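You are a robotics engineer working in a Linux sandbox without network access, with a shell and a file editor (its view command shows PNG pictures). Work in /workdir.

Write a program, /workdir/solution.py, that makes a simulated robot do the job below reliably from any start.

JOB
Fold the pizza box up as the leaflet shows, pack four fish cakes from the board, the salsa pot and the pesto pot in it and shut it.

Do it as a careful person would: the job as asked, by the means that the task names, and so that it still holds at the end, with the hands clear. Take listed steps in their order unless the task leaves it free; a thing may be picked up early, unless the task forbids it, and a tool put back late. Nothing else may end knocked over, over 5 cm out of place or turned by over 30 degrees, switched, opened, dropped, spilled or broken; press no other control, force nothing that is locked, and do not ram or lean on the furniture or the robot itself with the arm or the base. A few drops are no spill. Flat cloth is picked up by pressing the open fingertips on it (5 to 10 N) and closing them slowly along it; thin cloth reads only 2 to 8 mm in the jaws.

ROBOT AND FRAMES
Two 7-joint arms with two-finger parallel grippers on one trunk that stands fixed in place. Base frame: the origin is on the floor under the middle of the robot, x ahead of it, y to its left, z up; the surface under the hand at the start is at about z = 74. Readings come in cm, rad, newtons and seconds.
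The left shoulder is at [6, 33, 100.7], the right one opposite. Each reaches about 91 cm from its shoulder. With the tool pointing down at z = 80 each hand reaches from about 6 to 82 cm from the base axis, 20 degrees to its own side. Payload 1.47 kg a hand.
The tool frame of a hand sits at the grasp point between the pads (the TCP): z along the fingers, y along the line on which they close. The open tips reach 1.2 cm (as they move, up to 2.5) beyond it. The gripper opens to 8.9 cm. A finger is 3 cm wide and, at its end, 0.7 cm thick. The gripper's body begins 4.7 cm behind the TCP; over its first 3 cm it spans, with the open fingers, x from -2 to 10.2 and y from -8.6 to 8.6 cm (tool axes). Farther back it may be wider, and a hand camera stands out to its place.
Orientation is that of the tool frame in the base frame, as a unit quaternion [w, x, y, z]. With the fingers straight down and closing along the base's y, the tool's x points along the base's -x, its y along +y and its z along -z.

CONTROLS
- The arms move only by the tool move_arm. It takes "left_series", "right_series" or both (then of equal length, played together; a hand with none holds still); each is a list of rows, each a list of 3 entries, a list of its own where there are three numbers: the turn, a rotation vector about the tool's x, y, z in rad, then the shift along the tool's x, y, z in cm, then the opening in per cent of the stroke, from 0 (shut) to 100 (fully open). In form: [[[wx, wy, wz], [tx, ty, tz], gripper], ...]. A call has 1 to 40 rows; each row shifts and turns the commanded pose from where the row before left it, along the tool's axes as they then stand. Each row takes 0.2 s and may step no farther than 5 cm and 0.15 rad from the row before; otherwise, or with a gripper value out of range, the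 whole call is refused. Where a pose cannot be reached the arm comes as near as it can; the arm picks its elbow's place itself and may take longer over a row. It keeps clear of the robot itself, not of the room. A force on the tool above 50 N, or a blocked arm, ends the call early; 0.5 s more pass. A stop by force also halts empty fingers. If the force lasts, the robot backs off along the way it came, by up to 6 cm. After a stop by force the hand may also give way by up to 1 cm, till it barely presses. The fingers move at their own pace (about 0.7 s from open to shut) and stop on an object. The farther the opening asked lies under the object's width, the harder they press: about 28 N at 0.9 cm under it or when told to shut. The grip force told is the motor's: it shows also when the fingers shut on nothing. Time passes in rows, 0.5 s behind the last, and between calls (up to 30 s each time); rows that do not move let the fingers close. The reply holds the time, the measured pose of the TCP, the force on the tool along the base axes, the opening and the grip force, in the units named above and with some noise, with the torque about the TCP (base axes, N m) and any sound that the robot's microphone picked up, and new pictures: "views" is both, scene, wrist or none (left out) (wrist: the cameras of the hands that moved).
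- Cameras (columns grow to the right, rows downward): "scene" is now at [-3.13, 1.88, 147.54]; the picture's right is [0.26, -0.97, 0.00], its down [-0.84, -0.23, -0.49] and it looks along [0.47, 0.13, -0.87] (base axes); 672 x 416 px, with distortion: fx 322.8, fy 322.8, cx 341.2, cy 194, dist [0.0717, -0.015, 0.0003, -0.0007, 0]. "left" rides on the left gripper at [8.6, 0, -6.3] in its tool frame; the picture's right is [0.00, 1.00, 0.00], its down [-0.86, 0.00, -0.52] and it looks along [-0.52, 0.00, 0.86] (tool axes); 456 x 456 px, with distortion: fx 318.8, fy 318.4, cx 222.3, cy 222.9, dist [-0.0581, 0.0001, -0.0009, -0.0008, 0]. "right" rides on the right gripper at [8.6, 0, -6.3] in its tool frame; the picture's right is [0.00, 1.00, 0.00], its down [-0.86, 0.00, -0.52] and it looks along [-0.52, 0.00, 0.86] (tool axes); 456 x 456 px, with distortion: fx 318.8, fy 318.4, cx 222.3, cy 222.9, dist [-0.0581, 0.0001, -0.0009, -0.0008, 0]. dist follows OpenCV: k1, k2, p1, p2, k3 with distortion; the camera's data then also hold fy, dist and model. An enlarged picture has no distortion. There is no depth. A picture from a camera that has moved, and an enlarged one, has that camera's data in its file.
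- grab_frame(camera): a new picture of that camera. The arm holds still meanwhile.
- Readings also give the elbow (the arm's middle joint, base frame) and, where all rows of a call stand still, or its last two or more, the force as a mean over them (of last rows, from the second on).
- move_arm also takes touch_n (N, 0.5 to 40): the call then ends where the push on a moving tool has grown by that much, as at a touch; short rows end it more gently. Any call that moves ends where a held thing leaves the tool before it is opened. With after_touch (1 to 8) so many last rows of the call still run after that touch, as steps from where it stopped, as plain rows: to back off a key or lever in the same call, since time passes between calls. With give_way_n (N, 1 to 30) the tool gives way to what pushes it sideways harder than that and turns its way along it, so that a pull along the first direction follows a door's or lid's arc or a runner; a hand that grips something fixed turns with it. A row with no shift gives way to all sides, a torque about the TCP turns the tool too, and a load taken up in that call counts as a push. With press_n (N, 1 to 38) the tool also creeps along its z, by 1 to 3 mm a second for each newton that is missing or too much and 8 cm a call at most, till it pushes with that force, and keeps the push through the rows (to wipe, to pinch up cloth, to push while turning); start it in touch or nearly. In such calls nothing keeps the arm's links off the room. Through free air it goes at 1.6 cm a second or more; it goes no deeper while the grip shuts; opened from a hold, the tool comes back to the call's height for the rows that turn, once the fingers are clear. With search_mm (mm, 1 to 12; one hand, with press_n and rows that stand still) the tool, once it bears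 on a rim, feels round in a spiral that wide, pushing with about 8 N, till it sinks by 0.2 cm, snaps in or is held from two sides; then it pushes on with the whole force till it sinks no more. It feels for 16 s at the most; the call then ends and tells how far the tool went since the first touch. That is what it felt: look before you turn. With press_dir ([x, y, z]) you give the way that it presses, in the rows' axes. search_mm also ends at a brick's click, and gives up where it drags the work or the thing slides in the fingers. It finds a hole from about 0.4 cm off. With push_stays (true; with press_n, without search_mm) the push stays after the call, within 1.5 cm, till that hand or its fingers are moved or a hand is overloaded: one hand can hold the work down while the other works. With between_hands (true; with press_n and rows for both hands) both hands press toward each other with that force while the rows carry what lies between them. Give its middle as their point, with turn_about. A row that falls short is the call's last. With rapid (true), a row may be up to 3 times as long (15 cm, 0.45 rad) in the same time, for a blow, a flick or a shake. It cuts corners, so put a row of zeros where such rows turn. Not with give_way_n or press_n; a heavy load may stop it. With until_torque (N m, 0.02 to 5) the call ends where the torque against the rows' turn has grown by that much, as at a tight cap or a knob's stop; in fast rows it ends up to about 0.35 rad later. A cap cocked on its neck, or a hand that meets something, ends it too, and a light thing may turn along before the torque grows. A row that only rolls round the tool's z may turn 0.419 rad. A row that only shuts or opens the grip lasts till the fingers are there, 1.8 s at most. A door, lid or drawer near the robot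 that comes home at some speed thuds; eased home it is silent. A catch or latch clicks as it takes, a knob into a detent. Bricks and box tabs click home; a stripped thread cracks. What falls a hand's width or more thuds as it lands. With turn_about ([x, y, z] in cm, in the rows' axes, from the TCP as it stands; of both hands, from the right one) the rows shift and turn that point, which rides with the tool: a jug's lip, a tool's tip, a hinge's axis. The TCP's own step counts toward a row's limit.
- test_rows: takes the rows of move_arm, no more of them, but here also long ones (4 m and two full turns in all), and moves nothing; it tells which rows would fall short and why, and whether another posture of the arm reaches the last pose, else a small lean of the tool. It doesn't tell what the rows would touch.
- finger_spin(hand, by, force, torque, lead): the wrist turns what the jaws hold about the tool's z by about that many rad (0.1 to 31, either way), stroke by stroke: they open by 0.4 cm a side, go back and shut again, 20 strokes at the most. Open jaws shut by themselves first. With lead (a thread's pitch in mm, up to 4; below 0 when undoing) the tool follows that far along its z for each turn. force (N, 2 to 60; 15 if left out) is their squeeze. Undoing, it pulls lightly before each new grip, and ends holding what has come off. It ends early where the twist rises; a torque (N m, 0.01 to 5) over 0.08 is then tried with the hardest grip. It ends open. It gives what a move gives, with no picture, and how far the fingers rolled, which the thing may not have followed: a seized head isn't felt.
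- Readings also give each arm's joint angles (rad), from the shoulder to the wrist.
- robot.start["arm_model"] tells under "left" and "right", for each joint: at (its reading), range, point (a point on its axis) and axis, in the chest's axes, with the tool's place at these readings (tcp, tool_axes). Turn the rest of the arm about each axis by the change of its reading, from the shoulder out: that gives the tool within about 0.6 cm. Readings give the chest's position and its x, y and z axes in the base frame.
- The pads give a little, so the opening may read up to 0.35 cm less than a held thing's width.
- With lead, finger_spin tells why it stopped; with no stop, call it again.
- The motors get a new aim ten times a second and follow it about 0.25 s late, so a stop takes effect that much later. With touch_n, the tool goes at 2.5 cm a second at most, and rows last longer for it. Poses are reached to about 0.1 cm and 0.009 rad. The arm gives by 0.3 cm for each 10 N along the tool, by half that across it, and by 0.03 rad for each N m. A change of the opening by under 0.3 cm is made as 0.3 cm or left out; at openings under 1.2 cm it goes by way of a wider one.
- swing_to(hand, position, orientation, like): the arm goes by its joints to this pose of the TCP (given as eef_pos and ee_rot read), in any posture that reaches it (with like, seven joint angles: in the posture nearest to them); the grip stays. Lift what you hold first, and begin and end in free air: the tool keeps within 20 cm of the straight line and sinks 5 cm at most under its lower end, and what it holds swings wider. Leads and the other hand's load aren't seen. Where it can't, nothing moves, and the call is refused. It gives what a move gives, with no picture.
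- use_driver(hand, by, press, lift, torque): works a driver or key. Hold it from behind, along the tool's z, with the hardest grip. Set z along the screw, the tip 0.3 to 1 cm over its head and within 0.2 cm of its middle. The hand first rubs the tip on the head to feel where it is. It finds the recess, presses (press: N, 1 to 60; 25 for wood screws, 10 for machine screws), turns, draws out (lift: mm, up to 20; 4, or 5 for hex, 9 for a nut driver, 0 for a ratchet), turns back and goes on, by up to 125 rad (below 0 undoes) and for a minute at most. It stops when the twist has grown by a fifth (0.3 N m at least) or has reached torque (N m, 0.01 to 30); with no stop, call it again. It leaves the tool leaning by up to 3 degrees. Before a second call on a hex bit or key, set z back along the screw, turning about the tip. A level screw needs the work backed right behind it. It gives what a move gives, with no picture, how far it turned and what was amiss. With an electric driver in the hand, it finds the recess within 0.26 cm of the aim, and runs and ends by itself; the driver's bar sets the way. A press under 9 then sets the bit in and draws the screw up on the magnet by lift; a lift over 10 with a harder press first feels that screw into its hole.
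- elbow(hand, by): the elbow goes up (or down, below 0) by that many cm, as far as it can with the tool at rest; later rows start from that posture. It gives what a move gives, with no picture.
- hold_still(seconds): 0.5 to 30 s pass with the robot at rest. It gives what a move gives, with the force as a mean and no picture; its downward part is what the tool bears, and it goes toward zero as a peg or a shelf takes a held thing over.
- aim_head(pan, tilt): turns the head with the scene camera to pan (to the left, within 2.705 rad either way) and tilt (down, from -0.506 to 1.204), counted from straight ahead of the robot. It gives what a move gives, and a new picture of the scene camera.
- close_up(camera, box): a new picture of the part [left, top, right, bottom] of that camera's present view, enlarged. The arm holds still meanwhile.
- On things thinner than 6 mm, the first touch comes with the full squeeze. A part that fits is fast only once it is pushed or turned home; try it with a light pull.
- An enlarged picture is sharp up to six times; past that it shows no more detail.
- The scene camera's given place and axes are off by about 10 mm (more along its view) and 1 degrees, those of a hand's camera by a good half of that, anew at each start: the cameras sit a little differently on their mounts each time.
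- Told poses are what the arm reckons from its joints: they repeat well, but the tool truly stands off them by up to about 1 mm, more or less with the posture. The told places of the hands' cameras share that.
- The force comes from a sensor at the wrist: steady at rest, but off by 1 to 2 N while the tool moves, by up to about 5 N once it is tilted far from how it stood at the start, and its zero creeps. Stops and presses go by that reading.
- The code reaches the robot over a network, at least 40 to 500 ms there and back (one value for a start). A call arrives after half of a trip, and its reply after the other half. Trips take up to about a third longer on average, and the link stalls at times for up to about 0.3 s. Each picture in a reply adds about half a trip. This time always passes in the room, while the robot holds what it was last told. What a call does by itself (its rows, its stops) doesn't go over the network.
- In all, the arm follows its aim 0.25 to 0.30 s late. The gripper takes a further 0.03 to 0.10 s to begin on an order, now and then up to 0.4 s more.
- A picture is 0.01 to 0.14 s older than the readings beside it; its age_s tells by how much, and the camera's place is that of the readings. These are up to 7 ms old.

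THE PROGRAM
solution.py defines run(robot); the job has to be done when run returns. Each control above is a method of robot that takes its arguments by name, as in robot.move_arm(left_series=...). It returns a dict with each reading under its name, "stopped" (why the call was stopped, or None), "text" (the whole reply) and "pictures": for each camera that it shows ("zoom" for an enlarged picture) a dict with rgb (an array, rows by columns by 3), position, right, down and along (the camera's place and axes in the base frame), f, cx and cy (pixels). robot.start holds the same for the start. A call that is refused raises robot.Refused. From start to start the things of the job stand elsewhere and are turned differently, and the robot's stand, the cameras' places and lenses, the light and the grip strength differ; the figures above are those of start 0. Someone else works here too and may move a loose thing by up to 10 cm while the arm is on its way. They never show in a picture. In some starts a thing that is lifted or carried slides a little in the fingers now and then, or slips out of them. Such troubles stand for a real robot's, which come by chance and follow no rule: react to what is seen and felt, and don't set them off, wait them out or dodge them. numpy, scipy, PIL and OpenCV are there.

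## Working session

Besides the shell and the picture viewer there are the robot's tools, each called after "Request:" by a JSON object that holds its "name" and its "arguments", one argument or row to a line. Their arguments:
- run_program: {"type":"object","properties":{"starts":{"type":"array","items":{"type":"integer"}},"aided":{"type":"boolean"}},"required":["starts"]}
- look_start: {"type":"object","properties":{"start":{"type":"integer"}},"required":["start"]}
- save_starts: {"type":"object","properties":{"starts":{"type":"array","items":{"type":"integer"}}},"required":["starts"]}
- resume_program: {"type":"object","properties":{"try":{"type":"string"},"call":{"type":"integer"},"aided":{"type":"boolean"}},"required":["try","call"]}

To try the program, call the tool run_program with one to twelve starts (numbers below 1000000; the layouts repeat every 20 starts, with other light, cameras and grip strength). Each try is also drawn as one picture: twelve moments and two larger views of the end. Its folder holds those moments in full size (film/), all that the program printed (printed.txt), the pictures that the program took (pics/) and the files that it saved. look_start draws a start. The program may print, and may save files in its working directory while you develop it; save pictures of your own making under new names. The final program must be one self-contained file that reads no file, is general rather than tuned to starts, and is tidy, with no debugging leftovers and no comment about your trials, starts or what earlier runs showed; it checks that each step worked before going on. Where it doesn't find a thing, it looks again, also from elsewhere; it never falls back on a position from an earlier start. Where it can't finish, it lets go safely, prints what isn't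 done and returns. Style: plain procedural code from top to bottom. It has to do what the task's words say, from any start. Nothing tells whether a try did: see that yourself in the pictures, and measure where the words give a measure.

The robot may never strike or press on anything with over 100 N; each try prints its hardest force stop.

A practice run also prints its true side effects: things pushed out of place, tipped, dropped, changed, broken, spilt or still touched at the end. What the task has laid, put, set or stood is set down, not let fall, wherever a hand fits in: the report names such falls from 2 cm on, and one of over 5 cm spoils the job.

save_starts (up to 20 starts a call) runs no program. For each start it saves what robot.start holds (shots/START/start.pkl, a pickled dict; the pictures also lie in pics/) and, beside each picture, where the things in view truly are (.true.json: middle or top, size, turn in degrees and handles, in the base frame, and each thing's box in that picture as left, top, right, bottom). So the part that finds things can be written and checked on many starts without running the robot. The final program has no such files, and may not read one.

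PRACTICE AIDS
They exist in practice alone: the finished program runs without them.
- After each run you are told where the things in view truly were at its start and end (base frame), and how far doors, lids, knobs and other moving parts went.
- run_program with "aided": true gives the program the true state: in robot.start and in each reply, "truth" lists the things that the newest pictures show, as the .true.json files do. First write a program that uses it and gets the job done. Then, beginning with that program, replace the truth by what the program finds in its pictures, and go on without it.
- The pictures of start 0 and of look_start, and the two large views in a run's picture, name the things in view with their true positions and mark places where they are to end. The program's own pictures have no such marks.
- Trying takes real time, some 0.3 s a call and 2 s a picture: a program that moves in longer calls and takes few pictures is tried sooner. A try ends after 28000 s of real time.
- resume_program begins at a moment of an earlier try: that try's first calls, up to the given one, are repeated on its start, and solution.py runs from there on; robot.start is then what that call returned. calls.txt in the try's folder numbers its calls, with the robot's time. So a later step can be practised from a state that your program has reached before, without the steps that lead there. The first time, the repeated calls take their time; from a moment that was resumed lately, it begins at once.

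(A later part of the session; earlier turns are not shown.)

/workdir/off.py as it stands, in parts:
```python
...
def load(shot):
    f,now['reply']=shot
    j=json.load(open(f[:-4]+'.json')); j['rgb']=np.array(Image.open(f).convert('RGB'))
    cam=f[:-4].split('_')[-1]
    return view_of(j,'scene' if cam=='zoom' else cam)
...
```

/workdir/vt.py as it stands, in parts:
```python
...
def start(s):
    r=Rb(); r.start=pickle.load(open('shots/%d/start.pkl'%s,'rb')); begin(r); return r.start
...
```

```bash
cd /workdir && cat src/vision.py; cat build.py
```

```text
# ---------------------------------------------------------------- the box as a model

def ear(side, end):
    return f"{SIDES[side]} {'front' if end > 0 else 'back'} ear"


def panel_list():
    """For each panel: the panel that it hangs on, a point of its crease, its outward direction and its corners."""
    def across(*corners):
        return list(corners) + [(-x, y) for x, y in corners[::-1]]

    panels = {
        'floor': (None, (0, -HALF), (0, 1), across((HALF, -HALF), (HALF, HALF))),
        'front wall': ('floor', (0, HALF), (0, 1), across((9.7, HALF), (9.7, 14.5))),
        'wall top': ('front wall', (0, 14.5), (0, 1), across((9.35, 14.5), (9.35, 15.1))),
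        'inner wall': ('wall top', (0, 15.1), (0, 1), across((9.33, 15.1), (9.07, 19.65))),
        'back wall': ('floor', (0, -HALF), (0, -1), across((HALF, -14.5), (HALF, -HALF))),
        'lid': ('back wall', (0, -14.5), (0, -1), across((9.3, -32.85), (9.3, -14.5))),
        'flap': ('lid', (0, -32.85), (0, -1), across((7.55, -36.85), (8.75, -32.85)))}
    for side, name in SIDES.items():
        def mirrored(*corners):
            return [(side * x, y) for x, y in corners]

        panels[name + ' side'] = ('floor', (side * HALF, 0), (side, 0),
                                  mirrored((HALF, -9.35), (14.45, -9.35), (14.45, 9.35), (HALF, 9.35)))
        panels[ear(side, 1)] = (name + ' side', (0, 9.35), (0, 1),
                                mirrored((9.9, 9.35), (14.25, 9.35), (14.25, 13.3), (13.3, 15.25), (9.9, 15.25)))
        panels[ear(side, -1)] = (name + ' side', (0, -9.35), (0, -1),
                                 mirrored((9.9, -14.95), (13.3, -14.95), (14.25, -12.95), (14.25, -9.35), (9.9, -9.35)))
        panels[name + ' tab'] = ('inner wall', (0, 19.6), (0, 1), mirrored((3.6, 19.6), (7.2, 19.6), (7.2, 19.93), (3.6, 19.93)))
        panels[name + ' wing'] = ('lid', (side * 9.22, 0), (side, 0),
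                                  mirrored((9.22, -32.15), (13.22, -30.6), (13.22, -19.45), (11.9, -17), (10.5, -15.55),
                                           (9.22, -15.05)))
    return panels


def edge_samples():
    """Points along all edges of the panels' two faces: panel, the two corners' numbers and the share between them."""
    samples, first = [], 0
    for panel, (_, _, _, corners) in enumerate(PANELS.values()):
        for face in range(2):
            for i, corner in enumerate(corners):
                j = (i + 1) % len(corners)
                count = int(np.linalg.norm(np.subtract(corners[j], corner)) / 0.7)
                samples += [(panel, first + i, first + j, (k + 1) / (count + 1)) for k in range(count)]
            first += len(corners)
    return np.array(samples)


SIDES = {1: 'far', -1: 'near'}
LOCKED = ('front wall', 'wall top', 'inner wall', 'far side', 'near side', 'far front ear', 'near front ear')
PANELS = panel_list()
SAMPLES = edge_samples()


def slabs(folds):
    """The corners of each panel in the box frame. `folds` gives the creases' angles; 'floor' tips the tray up."""
    frames, result = {None: (np.eye(3), np.zeros(3))}, []
    for name, (parent, crease, outward, corners) in PANELS.items():
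        crease = vec(*crease, CARD / 2)
        bend = cv2.Rodrigues(vec(outward[1], -outward[0], 0) * np.radians(folds.get(name, 0)))[0]
        if name == 'back wall' and 'floor' in folds:
            parent = None
        axes, origin = frames[parent]
        axes, origin = frames[name] = axes @ bend, axes @ (crease - bend @ crease) + origin
        result.append(np.array([(x, y, z) for z in (0, CARD) for x, y in corners]) @ axes.T + origin)
    return result


def sample_points(corners, samples):
    share = samples[:, 3:]
    return corners[samples[:, 1].astype(int)] * (1 - share) + corners[samples[:, 2].astype(int)] * share


# ---------------------------------------------------------------- pictures

def view_of(picture, camera):
    """A picture without distortion or colour cast, with its camera's pose and the place of the arms in it."""
    matrix = np.array([[picture['f'], 0, picture['cx']], [0, picture.get('fy', picture['f']), picture['cy']], [0, 0, 1]])
    rgb = np.ascontiguousarray(picture['rgb'])
    if picture.get('dist') is not None:
        rgb = cv2.undistort(rgb, matrix, np.array(picture['dist'], float))
    rgb = rgb.astype(np.float32) + 2
    smooth = cv2.GaussianBlur(rgb, (0, 0), 1)
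    if camera not in now['white']:
        low, high = np.percentile(smooth[..., 2], (75, 92))
        now['white'][camera] = np.median(smooth[(smooth[..., 2] >= low) & (smooth[..., 2] <= high)], axis=0)
    rgb, smooth = rgb / now['white'][camera], np.log(smooth / now['white'][camera])
    view = dict(camera=camera, matrix=matrix, size=rgb.shape[1::-1], rgb=rgb, light=np.exp(smooth.max(axis=2)),
                warm=smooth[..., 0] - smooth[..., 2], red=smooth[..., 0] - smooth[..., 1],
                position=np.array(picture['position'], float),
                axes=np.array([picture['right'], picture['down'], picture['along']], float).T,
                carrier=np.eye(3) if camera == 'scene' else measured(camera)[1])
    view['hidden'] = arm_mask(view)
    return view


def lens(view, mount=None):
    """The camera's true place and axes. `mount` is the shift and turn by which it sits off its given pose."""
    mount = now['mounts'][view['camera']] if mount is None else mount
    return (view['position'] + view['carrier'] @ mount[:3],
            cv2.Rodrigues(view['carrier'] @ np.radians(mount[3:]))[0] @ view['axes'])


def project(view, points, mount=None):
    """Pixels of points in the base frame, and how many pixels a cm takes there."""
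    position, axes = lens(view, mount)
    seen = (np.asarray(points, float) - position) @ axes
    depth = np.maximum(seen[..., 2], 0.5)
    return seen[..., :2] / depth[..., None] * np.diag(view['matrix'])[:2] + view['matrix'][:2, 2], view['matrix'][0, 0] / depth


def on_level(view, pixels, height):
    """Where the rays through these pixels meet the level `height` over the table."""
    position, axes = lens(view)
    rays = np.concatenate([pixels, np.ones_like(pixels[..., :1])], axis=-1) @ np.linalg.inv(view['matrix']).T @ axes.T
    return position + rays * (now['table'] + height - position[2]) / np.minimum(rays[..., 2:], -1e-3)


def pick(image, pixels):
    """The image's values at these pixels, 0 outside."""
    grid = np.asarray(pixels, np.float32).reshape(len(pixels), -1, 2)
    return cv2.remap(image, grid, None, cv2.INTER_LINEAR).reshape(np.shape(pixels)[:-1] + image.shape[2:])


def from_above(view, image, middle, reach, cell, height=0.0):
    """The image laid out on the level `height` round `middle`, rows along y, and the place of each of its cells."""
    steps = np.arange(-reach, reach, cell)
    grid = np.stack([*np.meshgrid(middle[0] + steps, middle[1] + steps),
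                     np.full((len(steps),) * 2, now['table'] + height)], axis=-1)
    return pick(image.astype(np.float32), project(view, grid)[0]), grid[..., :2]


def arm_mask(view):
    """The part of a picture that the arms may hide."""
    mask = np.zeros(view['warm'].shape, np.float32)
    for hand in HANDS:
        position, axes = measured(hand)
        half = min(opening(hand), STROKE) / 2
        chains = [[((0, side * (half + 0.3), 1.5), 1.8), ((0, side * (half + 1), -2), 2), ((0, side * (4 + 0.7 * half), -5), 2.4),
                   ((0, side * 2.5, -9), 3.8)] for side in (1, -1)]
        if hand != view['camera']:
            chains += [[((0, 0, -10), 5), ((0, 0, -27), 6)], [((-4, 0, -10), 2.5), ((9, 0, -7.5), 2.8)]]
        chains = [[(position + axes @ point, radius) for point, radius in chain] for chain in chains]
        if hand != view['camera']:
            elbow = np.array(now['reply'][hand + '_elbow'], float)
            chains.append([(position - 25 * axes[:, 2], 8), (elbow, 8), (vec(*SHOULDER[hand], CHEST), 8)])
        for chain in chains:
            for (start, radius), (end, end_radius) in zip(chain, chain[1:]):
                pixels, scales = project(view, np.linspace(start, end, 12))
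                for pixel, scale, size in zip(pixels, scales, np.linspace(radius, end_radius, 12)):
                    if scale < view['matrix'][0, 0] / 4:
                        cv2.circle(mask, (int(pixel[0]), int(pixel[1])), int(size * scale), 1, -1)
    return mask


def snap(camera):
    return view_of(call('grab_frame', camera=camera)['pictures'][camera], camera)


def enlarged(points, margin):
    """An enlarged picture from the scene camera that takes in these points."""
    pixels, scales = project(now['scene'], points)
    low = np.maximum(pixels.min(axis=0) - margin * scales.mean(), 0)
    high = np.minimum(pixels.max(axis=0) + margin * scales.mean(), now['scene']['size'])
    reply = call('close_up', camera='scene', box=[int(value) for value in (*low, *high)])
    return view_of(reply['pictures']['zoom'], 'scene')


# ---------------------------------------------------------------- finding the box

def rough_box(view, folds, near, reach, turns):
    """The place within `reach` cm and `turns` degrees of `near` where the model best covers the brown of the card."""
    cell, half = 0.5, 48
    card = (view['warm'] > 0.3) & (view['red'] < 0.38) & (view['light'] > 0.2)
    brown = from_above(view, (card - 0.5) * (1 - view['hidden']), near, half + reach, cell)[0]
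    parts, found = slabs(folds), []
    for yaw in near[2] + np.arange(-turns, turns + 1, 3):
        shape = np.zeros((int(2 * half / cell),) * 2, np.float32)
        for corners in parts:
            shadow = on_level(view, project(view, to_world(corners, (*near[:2], yaw)))[0], 0)
            cv2.fillConvexPoly(shape, cv2.convexHull(np.round((shadow[:, :2] - near[:2] + half) / cell).astype(np.int32)), 1)
        template = 2 * shape - cv2.dilate(shape, np.ones((11, 11), np.uint8))
        _, score, _, (column, row) = cv2.minMaxLoc(cv2.matchTemplate(brown, template, cv2.TM_CCORR))
        found.append((score, near[0] - reach + column * cell, near[1] - reach + row * cell, yaw))
    return vec(*max(found)[1:])


def match_outline(view, folds, box, mount, reach):
    """For the visible points of the model's outline: their samples, normals, scales and the card's edge near each."""
    parts = slabs(folds)
    corners, scales = project(view, to_world(np.concatenate(parts), box), mount)
    shape = np.zeros(np.multiply(view['warm'].shape, 4), np.uint8)
    for part in np.split(corners, np.cumsum([len(part) for part in parts])[:-1]):
        cv2.fillConvexPoly(shape, cv2.convexHull(np.round(np.clip(part, -4000, 4000) * 64).astype(np.int32)), 1, shift=4)
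    pixels, scale = project(view, to_world(sample_points(np.concatenate(parts), SAMPLES), box), mount)
    along = corners[SAMPLES[:, 2].astype(int)] - corners[SAMPLES[:, 1].astype(int)]
    normals = along[:, ::-1] * (1, -1) / (np.linalg.norm(along, axis=1, keepdims=True) + 1e-9)
    normals *= np.where(pick(shape, 4 * (pixels + 0.6 * normals)) > 0, -1, 1)[:, None]

    def across(image, offsets, zoom=1):
        return pick(image, zoom * (pixels[:, None] + normals[:, None] * np.asarray(offsets)[..., None]))

    free = 1 - view['hidden']
    keep = (across(shape, (0.5, 2, 4, 6), 4).max(axis=1) == 0) & (across(shape, (-1, -2.5), 4).min(axis=1) > 0)
    keep &= across(free, (-4, 0, 4)).min(axis=1) > 0.99
    pixels, normals, scale = pixels[keep], normals[keep], scale[keep]
    if not keep.any():
        return SAMPLES[keep], normals, scale, pixels
    offsets = np.arange(-60, 60.1, 0.5)
    offsets = offsets[np.abs(offsets) < reach * scale.max() + 1.5]
    blue = np.ascontiguousarray(view['rgb'][..., 2])
    rise = across(blue, offsets + 1) - across(blue, offsets - 1)
    rise *= (across(view['warm'], offsets + 3.5) < 0.24) & (np.abs(offsets) < reach * scale[:, None] + 1.5)
    rise *= np.maximum(across(view['warm'], offsets - 3), across(view['warm'], offsets - 5)) > 0.28
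    weight = np.maximum(rise - 0.6 * rise.max(axis=1, keepdims=True), 0)
    weight *= np.abs(offsets - offsets[rise.argmax(axis=1)][:, None]) < 2.1
    offset = np.where(rise.max(axis=1) > 0.07, weight @ offsets / (weight.sum(axis=1) + 1e-9), np.nan)
    return SAMPLES[keep], normals, scale, pixels + normals * offset[:, None]


def fit_box(views, folds, box, loose=(), cameras=()):
    """Fits the box's place, the `loose` creases and the `cameras`' mounts to the card's outline in the views.

    Returns the place, the creases, the mounts and, for each panel, whether each visible point lies on the outline."""
    def unpack(values):
        mounts = dict(now['mounts'], **dict(zip(cameras, values[3 + len(loose):].reshape(-1, 6))))
        return values[:3], dict(folds, **dict(zip(loose, values[3:]))), mounts

    def misses(values):
        place, angles, mounts = unpack(values)
        corners = to_world(np.concatenate(slabs(angles)), place)
        return np.concatenate([
            np.sum((project(view, sample_points(corners, samples), mounts[view['camera']])[0] - edges) * normals, axis=1) / scale
            for view, (samples, normals, scale, edges) in zip(views, matches)])

    prior = np.concatenate([box, [folds.get(name, 0) for name in loose], np.zeros(6 * len(cameras))])
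    spread = np.concatenate([(3, 3, 8), [6] * len(loose), [0.7] * 6 * len(cameras)])
    values = np.concatenate([prior[:3 + len(loose)]] + [now['mounts'][camera] for camera in cameras])
    for reach in (2.0, 1.2, 0.6, 0.3):
        place, angles, mounts = unpack(values)
        matches = [match_outline(view, angles, place, mounts[view['camera']], reach) for view in views]
        values = least_squares(lambda v: np.append(np.nan_to_num(misses(v)), 0.03 * (v - prior) / spread), values,
                               loss='cauchy', f_scale=reach / 4, x_scale=spread, max_nfev=12).x
    hits = np.abs(np.nan_to_num(misses(values), nan=9)) < 0.22
    panels = np.concatenate([match[0][:, 0] for match in matches])
    return (*unpack(values), {name: hits[panels == number] for number, name in enumerate(PANELS)})


def share(hits, *names):
    """Which part of the visible outline of these panels (of all, if none is named) lies where the model has it."""
    chosen = np.concatenate([hits[name] for name in names or PANELS])
    return chosen.sum() / max(len(chosen), 5 if names else 40)


def look():
    """Finds the box anew in an enlarged picture. Returns its creases as measured, and how each panel fits."""
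    folds = now['folds']
    loose = [name for name in folds if name not in LOCKED or 'inner wall' not in folds]
    for attempt in range(3):
        views = [enlarged(to_world(np.concatenate(slabs(folds))), 14 if attempt else 3)]
        near = rough_box(views[0], folds, now['box'], 13, 36) if attempt else now['box']
        views += [snap(hand) for hand in HANDS if attempt == 2]
        box, angles, _, hits = fit_box(views, folds, near, loose)
        if share(hits) > 0.7:
            set_box(*box)
            return angles, hits
    raise Trouble('the box is not seen as it should be')


# ---------------------------------------------------------------- finding the other things

def find_board(view):
    """The corners of the blue board, or None."""
    blue, grid = from_above(view, view['warm'] < -0.45, (50, 10), 50, 0.25, BOARD)
    contours = cv2.findContours((blue > 0.5).astype(np.uint8), cv2.RETR_EXTERNAL, cv2.CHAIN_APPROX_SIMPLE)[0]
    hulls = [cv2.convexHull(grid[contour[:, 0, 1], contour[:, 0, 0]].astype(np.float32)) for contour in contours]
    hull = max(hulls, key=cv2.contourArea, default=None)
    if hull is not None and cv2.contourArea(hull) > 380:
        return cv2.boxPoints(cv2.minAreaRect(hull))


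def find_table_edge(view):
    """The x of the wooden strip along the table's near edge, or None."""
    cell = 0.25
    warm, grid = from_above(view, np.where(view['hidden'] > 0, np.nan, view['warm']), (50, -5), 40, cell)
    bare = np.roll(np.abs(warm) < 0.17, -8, axis=1) & np.roll(np.abs(warm) < 0.17, -30, axis=1)
    strip = ((warm > 0.3) & bare)[:, :140].sum(axis=0) * cell
    if strip.max() > 10:
        return grid[0, np.flatnonzero(strip > strip.max() / 2)[-1], 0]


def find_items(view, middle, reach):
    """The kind, the place and the area of colour of each fish cake and pot within `reach` of `middle`."""
    cell, green, items = max(0.08, reach / 200), view['warm'] - view['red'], []
    colours = ((CAKE, (view['red'] > 0.38) & (green > 0.5) & (view['light'] > 0.2), 2.3, 12),
               ('salsa pot', (view['red'] > 0.3) & (green < 0.2), 3.2, 0.4),
               ('pesto pot', (view['red'] < 0) & (green > 0.1) & (green - 3 * view['red'] > 0.28), 3.2, 0.4))
    disc = cv2.getStructuringElement(cv2.MORPH_ELLIPSE, (int(2.6 / cell) * 2 + 1,) * 2) * cell ** 2
    for kind, colour, height, least in colours:
        top, grid = from_above(view, colour & (view['light'] > 0.13) & (view['hidden'] == 0), middle, reach, cell, height)
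        for _, place, _ in items:
            top[np.linalg.norm(grid - place, axis=2) < 3.3] = 0
        for _ in range(CONTENTS.count(kind)):
            _, area, _, (column, row) = cv2.minMaxLoc(cv2.filter2D(top, -1, disc, borderType=cv2.BORDER_CONSTANT))
            if area < least:
                break
            place = grid[row, column]
            for _ in range(4):
                weight = top * (np.linalg.norm(grid - place, axis=2) < 2.8)
                place = np.tensordot(weight, grid, 2) / weight.sum()
            top[weight > 0] = 0
            items.append((kind, place, area))
    return items
"""build.py [final] | [stop=N] [from=RUN:STEP] [extra=file]"""
import sys,glob,base64,pickle,py_compile
a=dict(x.split('=') if '=' in x else (x,1) for x in sys.argv[1:])
s=''.join(open('src/%s.py'%n).read() for n in 'core vision fold pack lid main'.split())
if 'final' not in a:
    st=''
    if 'from' in a:
        r,k=a['from'].split(':'); d=sorted(glob.glob('runs/%s*'%r))[-1]; b=open('%s/state%s.pkl'%(d,k),'rb').read()
        st+='RESUME, FIRST = %r, %s\n'%(base64.b64encode(b).decode(),k); print('resume',d,'call',pickle.loads(b)[0])
    if 'at' in a: st+='AT = %s\n'%a['at']
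    if 'stop' in a: st+='STOP = %s\n'%a['stop']
    if 'extra' in a: st+=open(a['extra']).read()
    s+=open('src/dev.py').read().replace('#SETTINGS',st)
open('solution.py','w').write(s); py_compile.compile('solution.py',doraise=True)
```

```bash
cd /workdir && cat kin.py reach.py; cat b.sh c.sh r.sh; ls runs | tail -20; cat mont.py off.py
```

```text
import numpy as np,pickle
from scipy.spatial.transform import Rotation as Rot
M=pickle.load(open('/workdir/shots/0/start.pkl','rb'))['arm_model']
def rot(a,t):
    K=np.array([[0,-a[2],a[1]],[a[2],0,-a[0]],[-a[1],a[0],0]]); return np.eye(3)+np.sin(t)*K+(1-np.cos(t))*K@K
def fk(h,q):
    m=M[h]; R=np.eye(3); t=np.array([0,0,100.7]); P=[];Ax=[]
    for i in range(7):
        a=np.array(m['axis'][i]); a/=np.linalg.norm(a); p=np.array(m['point'][i])
        P.append(R@p+t); Ax.append(R@a)
        Ri=rot(a,q[i]-m['at'][i]); t=t+R@(p-Ri@p); R=R@Ri
    return R@np.array(m['tcp'])+t,R@np.array(m['tool_axes']).T,np.array(P),np.array(Ax)
def ik(h,p,R,q0,it=80):
    q=np.array(q0,float); lo,hi=np.array(M[h]['range']).T
    for _ in range(it):
        t,Rt,P,Ax=fk(h,q)
        e=np.r_[(p-t)/30,Rot.from_matrix(R@Rt.T).as_rotvec()]
        if np.linalg.norm(e)<1e-4: break
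        J=np.vstack([np.cross(Ax,t-P).T/30,Ax.T])
        dq=J.T@np.linalg.solve(J@J.T+1e-3*np.eye(6),e)
        q=np.clip(q+dq*min(1,0.3/np.abs(dq).max()),lo+0.02,hi-0.02)
    return q,np.linalg.norm(e)*30
import json,glob,numpy as np,cv2
exec(open('src/core.py').read()); exec(open('src/fold.py').read())
now['table']=74
EDGE = [19,18,29,18,35,23,19,28,22,24,19,24,25,25,29,24,29,30,19,18]
def things(s):
    A=[]
    for f in glob.glob('shots/%d/pics/*.true.json'%s):
        T=json.load(open(f)); A+=T if isinstance(T,list) else T['things']
    return A
def board(s):
    A=things(s); it={tuple(t['centre']):t for t in A if 'cake' in t['name'] or 'pot' in t['name']}
    b=[t for t in A if t['name']=='board']
    if b: c,yaw=b[0]['centre'],b[0]['yaw']
    else: c=np.mean(list(it),0); yaw=[t for t in A if t['name']=='salsa pot'][0]['yaw']
    return (vec((8.5,13.5,0),(-8.5,13.5,0),(-8.5,-13.5,0),(8.5,-13.5,0))@turn('z',yaw).T+c)[:,:2], np.array(list(it))
def L(h,wp):
    p,R,_=wp; Z=R[:,2]; d=vec(*SHOULDER[h],100.7)-(p-24.7*Z); a=d@Z; return np.hypot(np.linalg.norm(d-a*Z)-7.6,a)
if __name__=='__main__':
  for s in range(20):
    B,it=board(s); g=work_place(B,EDGE[s]); set_box(*g)
    a=[L('left',w) for w in (at((-4,-1.5,0),facing('left',-12,18)),at((-15.5,1.5,0),facing('left',-3),8.9,(-1,0,0)),at((-6.3,1.5,2),facing('left',-12),2.5,(-1,0,0)),at((13.6,13,9),facing('left')),at((7.2,7.2,2.2),facing('left'),5,(-1,0,0)),at((0,7,1),tool(0)))]
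    x=max(EDGE[s]+15.5,37); y=-6
    rim=np.concatenate([np.linspace((-10.5,10.5),(10.5,10.5),12),np.linspace((-10.5,10.5),(-10.5,-10),12),np.linspace((-3,15),(3,15),4)])
    while gap_to(B,rim+(x,y))<1 or gap_to(it[:,:2][cv2.convexHull(it[:,:2].astype(np.float32),returnPoints=False).ravel()],[(x,y+20)])<4: y-=.5
    set_box(x,y,0)
    b=[L('left',w) for w in (at((-14.2,-24,3),facing('left',-4.5),6.3,(-1,0,0)),at((-6.2,-24,1),facing('left',-12),2.5,(-1,0,0)),at((-3,-22,1),facing('left',-16,28)))]
    print(s,g[:2],np.round(a),(x,y),np.round(b),'items',round(max(L('left',at((*p[:2],6),tool(90),box=(0,0,0))) for p in it)))
# b.sh RUN [grep pattern]
d=$(ls -d runs/$1 runs/$1_* 2>/dev/null | head -1); grep -E "${2:-.}" $d/brief.txt | sed -E 's/fit_box:[0-9]+<//; s/<[a-z_]+:[0-9]+//; s/-0\.0 /0 /g; s/([[ ])0\.0 /\10 /g' | cut -c1-${3:-170}
sh b.sh $1 "${2:-.}" ${3:-110} | sed -E 's/ [a-z]+=[-0-9]+//g' | grep -v "bear:"
sh b.sh $1 "crease_wall|roll_inner|click" 125 | grep -v "left the tool\| R\[.*g2[0-9.]* *$" | sed -E 's/ t[0-9]+ [a-z_]+:[0-9]+//' | head -${2:-16}
065_start2
065_start4
066_start4
067_start1
067_start2
067_start4
068_start1
069_start4
070_start4
071_start1
072_start4
073_start4
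074_start1
075_start4
076_start1
076_start15
076_start18
076_start3
076_start4
076_start5
import sys, glob
from PIL import Image
def mont(files, out, cols=2, w=672):
    ims=[Image.open(f).convert('RGB') for f in files]
    ims=[i.resize((w,int(i.height*w/i.width))) for i in ims]
    h=max(i.height for i in ims); rows=(len(ims)+cols-1)//cols
    M=Image.new('RGB',(w*cols,h*rows))
    for k,i in enumerate(ims): M.paste(i,((k%cols)*w,(k//cols)*h))
    M.save(out)
if __name__=='__main__':
    run=sorted(glob.glob('runs/%s*'%sys.argv[1]))[-1]; kind=sys.argv[2]; n=int(sys.argv[3])
    mont(sorted(glob.glob(run+'/pics/*%s.png'%kind))[-n:], 'pics/m.png', int(sys.argv[4]) if len(sys.argv)>4 else 2, int(sys.argv[5]) if len(sys.argv)>5 else 560)
"""offline helpers: views of a recorded run"""
import json, glob, pickle, re, numpy as np
from PIL import Image
exec(''.join(open('src/%s.py'%n).read() for n in 'core vision fold pack lid'.split()))
def rundir(run): return (glob.glob('runs/'+run)+glob.glob('runs/%s_*'%run))[0]
def load_state(run,k):
    d=rundir(run); n,st,A=pickle.load(open('%s/state%d.pkl'%(d,k),'rb')); now.update(st); return d
def shots(run):
    """call number -> (file, readings)"""
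    d=rundir(run); files=[f for f in sorted(glob.glob(d+'/pics/*.png')) if not f.split('/')[-1].startswith('000')]
    out={}; rd={}
    for b in re.split(r'^# ',open(d+'/log.txt').read(),flags=re.M)[1:]:
        n,c=b.split()[:2]
        for k,v in re.findall(r'^((?:left|right)_[a-z_ ]+): (\[[^\]]*\]|[-\d.]+)',b,flags=re.M): rd[k]=eval(v)
        if c in('grab_frame','close_up','aim_head'): out[int(n)]=(files.pop(0),dict(rd))
    return out
def load(shot):
    f,now['reply']=shot
    j=json.load(open(f[:-4]+'.json')); j['rgb']=np.array(Image.open(f).convert('RGB'))
    cam=f[:-4].split('_')[-1]
    return view_of(j,'scene' if cam=='zoom' else cam)
def true_box(run,n):
    l=[l for l in open(rundir(run)+'/brief.txt') if l.startswith('   fit %d '%n)][-1]
    b,e=[np.array(x.split(),float) for x in re.findall(r'\[([^\]]*)\]',l)[:2]]
    return np.append(b[:2]+turn('z',b[2])[:2,:2]@e[:2],b[2]+e[2])
```

```bash
cd /workdir && for r in 076_start1 076_start4 076_start5 076_start3 076_start18; do echo "=== $r"; grep -n -B6 -A1 "short by" runs/$r/brief.txt | cut -c1-190 | head -9; done
```

```text
=== 076_start1
166-157 t289 fold_ear:786<fold_back_ears:890 R[9.8 -7.1 2.0] F[-0.3 0.1 0.6] w4.4 g0.8 lbe=153
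167-158 t291 fold_ear:787<fold_back_ears:890 R[8.7 -7.2 1.9] F[0.2 -0.3 0.4] w2.2 g0.2 
168-159 t294 fold_ear:789<fold_back_ears:890 L[-0.0 9.2 2.2] F[-0.2 0.2 0.1] w1.0 g28.0 R[8.7 -7.2 1.9] F[0.1 -0.1 0.4] w2.2 g0.4 
169-160 t297 fold_ear:790<fold_back_ears:890 R[6.3 -7.2 9.0] F[-0.0 0.1 0.4] w6.8 g0.1 lbe=88
170-161 t299 fold_ear:775<fold_back_ears:891 R[-10.2 -13.0 8.4] F[0.2 0.1 0.5] w5.5 g0.0 
171-162 t300 fold_ear:776<fold_back_ears:891 R[-10.2 -13.0 8.1] F[0.3 0.1 0.5] w5.5 g0.0 
172:  ! 162 fold_ear:776<fold_back_ears:891 right hand out of reach, approached as far as the arm can: row 1 (row 1: the arm would meet the robot's body; short by 3.0 cm and 0.0 rad)
173-FAILED at 162 fold_back_ears box[-0.06 -0.20 0.05] fw=90 iw=99 lbe=88 lfe=90 ls=89 rfe=90 rs=89 wt=81
=== 076_start4
176-167 t354 fold_back_wall:995 L[-0.1 14.0 10.5] F[0.1 0.9 0.3] w0.0 g20.0 
177-168 t355 fold_back_wall:996 L[-0.0 11.5 4.0] F[-0.0 0.9 0.2] w0.0 g20.0 
178-169 t357 fold_back_wall:997 L[-0.0 10.9 4.0] F[-0.0 3.6 1.3] w0.0 g19.7 
179-170 t358 bear:218<fold_back_wall:998 L[-0.0 10.7 4.0] F[-0.9 5.4 1.3] w0.0 g19.2 
180-171 t360 bear:218<fold_back_wall:998 L[-0.0 10.7 4.0] F[-1.9 8.0 2.1] w0.0 g20.7 
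181-172 t365 fold_back_wall:1001 L[-0.0 -9.1 20.8] F[0.7 2.1 4.5] w0.0 g20.4 
182:  ! 172 fold_back_wall:1001 left hand out of reach, approached as far as the arm can: row 23 (row 23: the arm would meet the other arm; short by 0.3 cm and 0.0 rad)
183-FAILED at 172 fold_back_wall box[-0.01 -8.05 0.30] tilt80 fw=90 iw=98 lbe=89 lfe=90 ls=89 rbe=93 rfe=90 rs=91 wt=81
=== 076_start5
200-   fit 191 fit_box:1180<look:526 [41.0 -6.1 -0.3] share 0.99/154 box[0.20 0.00 0.33] fbe=87(5/5) nbe=83(0/0)
201-192 t340 fold_back_wall:995 L[-0.1 13.3 10.1] F[-0.3 0.4 -0.1] w0.0 g22.3 
202-193 t341 fold_back_wall:996 L[-0.1 10.8 3.6] F[-0.4 -0.0 -0.4] w0.0 g23.0 
203-194 t342 fold_back_wall:997 L[-0.0 10.1 3.7] F[-1.9 5.3 0.6] w0.0 g22.7 
204-195 t344 bear:218<fold_back_wall:998 L[-0.0 10.1 3.7] F[-2.6 7.5 1.0] w0.0 g22.5 
205-196 t350 fold_back_wall:1001 L[-0.2 -12.5 19.8] F[-0.5 0.3 2.3] w0.0 g22.6 
206:  ! 196 fold_back_wall:1001 left hand out of reach, approached as far as the arm can: row 27 (row 27: joint 1 at its end (1 is at the shoulder); short by 0.6 cm and 0.0 rad)
207-FAILED at 196 fold_back_wall box[0.16 -9.30 0.33] tilt88 fw=90 iw=97 lbe=87 lfe=90 ls=89 rbe=92 rfe=90 rs=90 wt=82
--
=== 076_start3
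175-166 t329 fold_back_wall:1006 L[-0.1 6.9 20.3] F[-0.1 -0.1 0.5] w0.0 g22.1 
176-== done 6 t329 [36.9 -6.0 -0.6] box[0.04 -1.86 0.59] tilt36 fw=89 iw=95 lbe=88 lfe=90 ls=89 rbe=94 rfe=90 rs=91 wt=84
177-== step 7 fold_wings_and_flap call 166
178-167 t333 fold_wings_and_flap:1029 L[-10.1 -6.0 18.9] F[-0.1 -0.2 0.0] w4.0 g0.1 bw=36
179-   fit 168 fit_box:1180<look:526 [36.9 -6.0 -0.5] share 0.96/105 box[0.06 -1.89 0.50] tilt36 fbe=83(0/0) nbe=83(0/0) f=36(5/5)
180-169 t336 fold_panel:722<fold_wings_and_flap:1031 L[-11.1 -22.9 8.6] F[-0.1 0.1 0.1] w6.3 g0.0 
181:  ! 169 fold_panel:722<fold_wings_and_flap:1031 left hand out of reach, approached as far as the arm can: row 5 (row 5: the arm would meet the other arm; short by 1.1 cm and 0.017 rad)
182-FAILED at 169 fold_wings_and_flap box[0.06 -1.89 0.50] tilt36 bw=36 fw=89 iw=95 lbe=87 lfe=90 ls=89 rbe=92 rfe=90 rs=91 wt=84
=== 076_start18
200-190 t375 fold_back_wall:1006 L[-0.0 6.8 20.4] F[-0.1 -0.2 -0.2] w0.0 g16.7 
201-== done 6 t375 [37.0 -5.8 0.0] box[0.04 -2.04 -0.01] tilt36 fw=90 iw=98 lbe=90 lfe=90 ls=89 rbe=92 rfe=90 rs=92 wt=81
202-== step 7 fold_wings_and_flap call 190
203-191 t378 fold_wings_and_flap:1029 L[-10.0 -6.0 19.0] F[0.1 -0.1 -0.2] w4.0 g0.0 bw=36
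204-   fit 192 fit_box:1180<look:526 [36.9 -5.7 0.1] share 0.92/77 box[0.08 -2.09 -0.11] tilt36 fbe=83(0/0) nbe=83(0/0) f=36(0/0)
205-193 t380 fold_panel:722<fold_wings_and_flap:1031 L[-10.7 -19.2 11.1] F[-0.0 -0.2 -0.3] w6.3 g0.0 
206:  ! 193 fold_panel:722<fold_wings_and_flap:1031 left hand out of reach, approached as far as the arm can: row 4 (row 4: the arm would meet the other arm; short by 1.3 cm and 0.017 rad)
207-FAILED at 193 fold_wings_and_flap box[0.08 -2.09 -0.11] tilt36 bw=36 fw=90 iw=98 lbe=89 lfe=90 ls=89 rbe=91 rfe=90 rs=92 wt=81
```

```bash
cd /workdir && grep -n -B3 -A24 "short by" runs/076_start3/log.txt | head -60; python3 -c "
import pickle
M=pickle.load(open('shots/0/start.pkl','rb'))['arm_model']
for h in M:
    print(h)
    if isinstance(M[h],dict):
        for k,v in M[h].items(): print(' ',k,v)
"
```

```text
3387-left_finger_force: 0.0
3388-left_joint angles: [1.527, 0.735, -0.333, 1.389, 0.178, 1.023, -0.396]
3389-left_elbow: [8.71, 9.81, 119.11]
3390:left hand out of reach, approached as far as the arm can: row 5 (row 5: the arm would meet the other arm; short by 1.1 cm and 0.017 rad)
3391-right_eef_pos: [40.04, -30.77, 76.78]
3392-right_ee_rot: [-0.041, -0.653, 0.712, 0.254]
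3393-right_contact_force: [-0.5, 0.3, 33.0]
3394-right_ft_torque: [-0.24, 0.26, -0.06]
3395-right_grip_width: 0.0
3396-right_finger_force: 22.9
3397-right_joint angles: [0.11, 0.297, -0.204, 2.314, 0.389, 1.028, 1.272]
3398-right_elbow: [19.49, -32.59, 127.2]
3399-left joints allow a turn about the tool's z of: [2.967, 0.0]
3400-chest position: [-0.05, 0.02, 100.71]
3401-chest axes: [[1.0, -0.0001, 0.0004], [0.0001, 1.0, -0.0004], [-0.0004, 0.0004, 1.0]]
3402-head pan, tilt: [-0.002, 1.0]
3403-# 170 close_up {'camera': 'scene', 'box': [306, 126, 499, 319]} {}
3404-2.17 times; it has an f, cx and cy of its own
3405-# 171 move_arm {} {'left_series': 3, 'right_series': 3}
3406-time: 340.2
3407-left_eef_pos: [25.27, -28.88, 84.67]
3408-left_ee_rot: [0.024, -0.702, 0.711, -0.03]
3409-left_contact_force: [-0.5, 0.0, -0.1]
3410-left_mean force: [-0.27, -0.13, 0.0]
3411-left_ft_torque: [-0.02, -0.05, -0.01]
3412-left_grip_width: 7.49
3413-left_finger_force: 0.1
3414-left_joint angles: [1.531, 0.731, -0.333, 1.393, 0.176, 1.021, -0.394]
left
  at [-0.9067, -0.32934, 0.51679, 2.0628, 0.16371, 1.37026, 2.69618]
  range [[-3.05433, 3.05433], [-2.02458, 2.05949], [-3.05433, 3.05433], [-0.05236, 3.15905], [-3.05433, 3.05433], [-1.65806, 3.10669], [-3.05433, 3.05433]]
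  point [[6.0, 33.0, 0.0], [6.0, 33.0, 0.0], [0.16, 25.54, 27.73], [4.86, 27.34, 29.2], [37.06, 41.34, 29.87], [37.06, 41.34, 29.87], [43.91, 44.62, 20.17]]
  axis [[0.0, 0.0, -1.0], [-0.7875, 0.6163, 0.0], [0.1994, 0.2547, -0.9462], [-0.3965, 0.904, 0.1598], [-0.884, -0.4229, 0.1992], [-0.4316, 0.9021, 0.0001], [0.0001, -0.0001, 1.0]]
  slides [False, False, False, False, False, False, False]
  tcp [43.91, 44.63, 5.19]
  tool_axes [[-1.0, -0.0008, 0.0001], [-0.0008, 1.0, 0.0001], [-0.0001, 0.0001, -1.0]]
right
  at [0.42045, 0.13701, 0.27524, 1.74131, -0.03944, 1.26868, -2.43735]
  range [[-3.05433, 3.05433], [-2.02458, 2.05949], [-3.05433, 3.05433], [-0.05236, 3.15905], [-3.05433, 3.05433], [-1.65806, 3.10669], [-3.05433, 3.05433]]
  point [[6.0, -33.0, 0.0], [6.0, -33.0, 0.0], [9.65, -31.37, 29.03], [13.64, -28.02, 28.34], [40.5, -5.57, 25.53], [40.5, -5.57, 25.53], [46.29, -0.65, 15.83]]
  axis [[0.0, 0.0, 1.0], [-0.4082, 0.9129, 0.0], [0.1247, 0.0558, 0.9906], [-0.6386, 0.7687, 0.0371], [0.7272, 0.6185, -0.2977], [-0.648, 0.7616, -0.0005], [0.0001, -0.0005, -1.0]]
  slides [False, False, False, False, False, False, False]
  tcp [46.29, -0.66, 0.85]
  tool_axes [[-1.0, -0.0007, -0.0001], [-0.0007, 1.0, -0.0005], [0.0001, -0.0005, -1.0]]
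```

```bash
cd /workdir && ls runs/076_start3 runs/076_start3/film runs/076_start5/film; for r in 076_start1 076_start4 076_start5 076_start3 076_start18 076_start15; do echo "=== $r"; grep -E "== done|== step" runs/$r/brief.txt | cut -c1-100 | grep "done [4-9]"; grep -B9 -A10 -m1 "short by" runs/$r/log.txt | grep -E "joint angles|elbow|eef_pos"; done
```

```text
runs/076_start3:
brief.txt
calls.txt
film
film.png
fit0002.jpg
fit0004.jpg
fit0008.jpg
fit0012.jpg
fit0022.jpg
fit0025.jpg
fit0030.jpg
fit0046.jpg
fit0050.jpg
fit0067.jpg
fit0070.jpg
fit0087.jpg
fit0090.jpg
fit0108.jpg
fit0126.jpg
fit0132.jpg
fit0150.jpg
fit0154.jpg
fit0157.jpg
fit0168.jpg
log.txt
pics
printed.txt
solution.py
state0.pkl
state1.pkl
state2.pkl
state3.pkl
state4.pkl
state5.pkl
state6.pkl
state7.pkl

runs/076_start3/film:
00_0s.png
01_21s.png
02_41s.png
03_59s.png
04_79s.png
05_106s.png
06_127s.png
07_160s.png
08_190s.png
09_240s.png
10_286s.png
11_344s.png

runs/076_start5/film:
00_0s.png
01_21s.png
02_40s.png
03_58s.png
04_83s.png
05_107s.png
06_127s.png
07_158s.png
08_198s.png
09_252s.png
10_297s.png
11_353s.png
=== 076_start1
== done 4 t268 [37.7 -19.5 0.0] box[0.17 -0.10 -0.02] fw=90 iw=98 lbe=-12 lfe=90 ls=89 rfe=90 rs=89 
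left_elbow: [7.3, 16.7, 125.62]
right_eef_pos: [26.46, -23.4, 84.25]
right_joint angles: [0.276, -0.972, 0.377, 3.161, 0.318, 0.787, 1.885]
right_elbow: [-15.2, -37.0, 121.29]
left_eef_pos: [37.03, -1.27, 78.72]
=== 076_start4
== done 4 t285 [52.0 -31.6 0.6] box[0.00 -0.13 0.37] fw=90 iw=98 lbe=-10 lfe=90 ls=89 rbe=-3 rfe=90 
== done 5 t338 [50.9 -20.8 -0.5] box[-0.05 -0.21 0.54] fw=90 iw=99 lbe=89 lfe=90 ls=89 rbe=93 rfe=90
left_eef_pos: [49.34, -29.4, 96.59]
left_joint angles: [1.768, 1.044, -1.15, 1.353, 0.682, 0.618, 0.869]
left_elbow: [5.5, 6.18, 113.59]
right_eef_pos: [54.32, -45.81, 76.78]
right_joint angles: [0.003, 0.808, -0.443, 1.52, 0.449, 1.417, 1.066]
right_elbow: [30.5, -35.2, 117.49]
=== 076_start5
== done 4 t287 [42.0 -14.1 -3.5] box[0.19 0.14 0.51] fw=90 iw=98 lbe=-12 lfe=90 ls=89 rbe=-12 rfe=90
== done 5 t329 [41.0 -6.1 -0.4] box[0.19 0.04 0.42] fw=90 iw=99 lbe=87 lfe=90 ls=89 rbe=92 rfe=90 rs
left_eef_pos: [40.73, -17.96, 96.13]
left_joint angles: [3.061, -1.087, -1.557, 1.606, -1.068, 1.297, 1.515]
left_elbow: [32.2, 29.93, 114.4]
right_eef_pos: [44.29, -31.08, 76.85]
right_joint angles: [-0.162, 0.393, 0.068, 2.155, 0.286, 1.059, 1.356]
right_elbow: [21.9, -35.21, 125.78]
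=== 076_start3
== done 4 t246 [37.5 -14.2 -1.9] box[0.08 -0.04 0.85] fw=89 iw=96 lbe=-12 lfe=90 ls=89 rbe=-9 rfe=90
== done 5 t292 [36.9 -6.0 -0.6] box[0.02 -0.08 0.56] fw=90 iw=97 lbe=88 lfe=90 ls=89 rbe=94 rfe=90 r
== done 6 t329 [36.9 -6.0 -0.6] box[0.04 -1.86 0.59] tilt36 fw=89 iw=95 lbe=88 lfe=90 ls=89 rbe=94 r
left_eef_pos: [25.35, -28.83, 84.62]
left_joint angles: [1.527, 0.735, -0.333, 1.389, 0.178, 1.023, -0.396]
left_elbow: [8.71, 9.81, 119.11]
right_eef_pos: [40.04, -30.77, 76.78]
right_joint angles: [0.11, 0.297, -0.204, 2.314, 0.389, 1.028, 1.272]
right_elbow: [19.49, -32.59, 127.2]
=== 076_start18
== done 4 t291 [36.3 -15.7 1.2] box[0.21 -0.07 0.77] fw=90 iw=98 lbe=-12 lfe=90 ls=89 rbe=-12 rfe=90
== done 5 t338 [37.0 -5.8 0.0] box[0.04 -0.24 -0.00] fw=90 iw=99 lbe=90 lfe=90 ls=89 rbe=92 rfe=90 r
== done 6 t375 [37.0 -5.8 0.0] box[0.04 -2.04 -0.01] tilt36 fw=90 iw=98 lbe=90 lfe=90 ls=89 rbe=92 r
left_eef_pos: [26.09, -24.87, 87.16]
left_joint angles: [2.039, 0.852, -1.084, 1.574, 0.766, 1.133, -0.757]
left_elbow: [-0.51, 9.79, 118.21]
right_eef_pos: [40.55, -30.48, 76.73]
right_joint angles: [-0.052, 0.307, -0.033, 2.295, 0.335, 1.023, 1.311]
right_elbow: [19.81, -33.9, 127.01]
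=== 076_start15
== done 4 t258 [44.2 -15.9 -1.8] box[-0.11 -0.08 -0.16] fw=90 iw=98 lbe=-12 lfe=90 ls=89 rbe=-6 rfe=
== done 5 t301 [41.3 -5.9 -0.1] box[-0.14 -0.07 0.07] fw=90 iw=99 lbe=89 lfe=90 ls=89 rbe=91 rfe=90 
== done 6 t337 [41.4 -6.0 0.3] box[-0.18 -1.92 -0.34] tilt36 fw=90 iw=98 lbe=89 lfe=90 ls=89 rbe=91 
== done 7 t469 [41.5 -6.0 0.3] box[0.03 0.28 -0.25] bw=37 fw=90 iw=98 lbe=88 lf=58 lfe=90 llw=90 ls=
== done 8 t568 [41.6 -5.7 -0.1] box[-0.15 -0.00 0.15] bw=37 fw=90 iw=98 lbe=88 lf=58 lfe=90 llw=90 l
== done 9 t617 [41.7 -5.6 -0.1] box[-0.16 -0.03 0.12] bw=87 fw=90 iw=98 l=93 lbe=90 lf=87 lfe=90 llw
```

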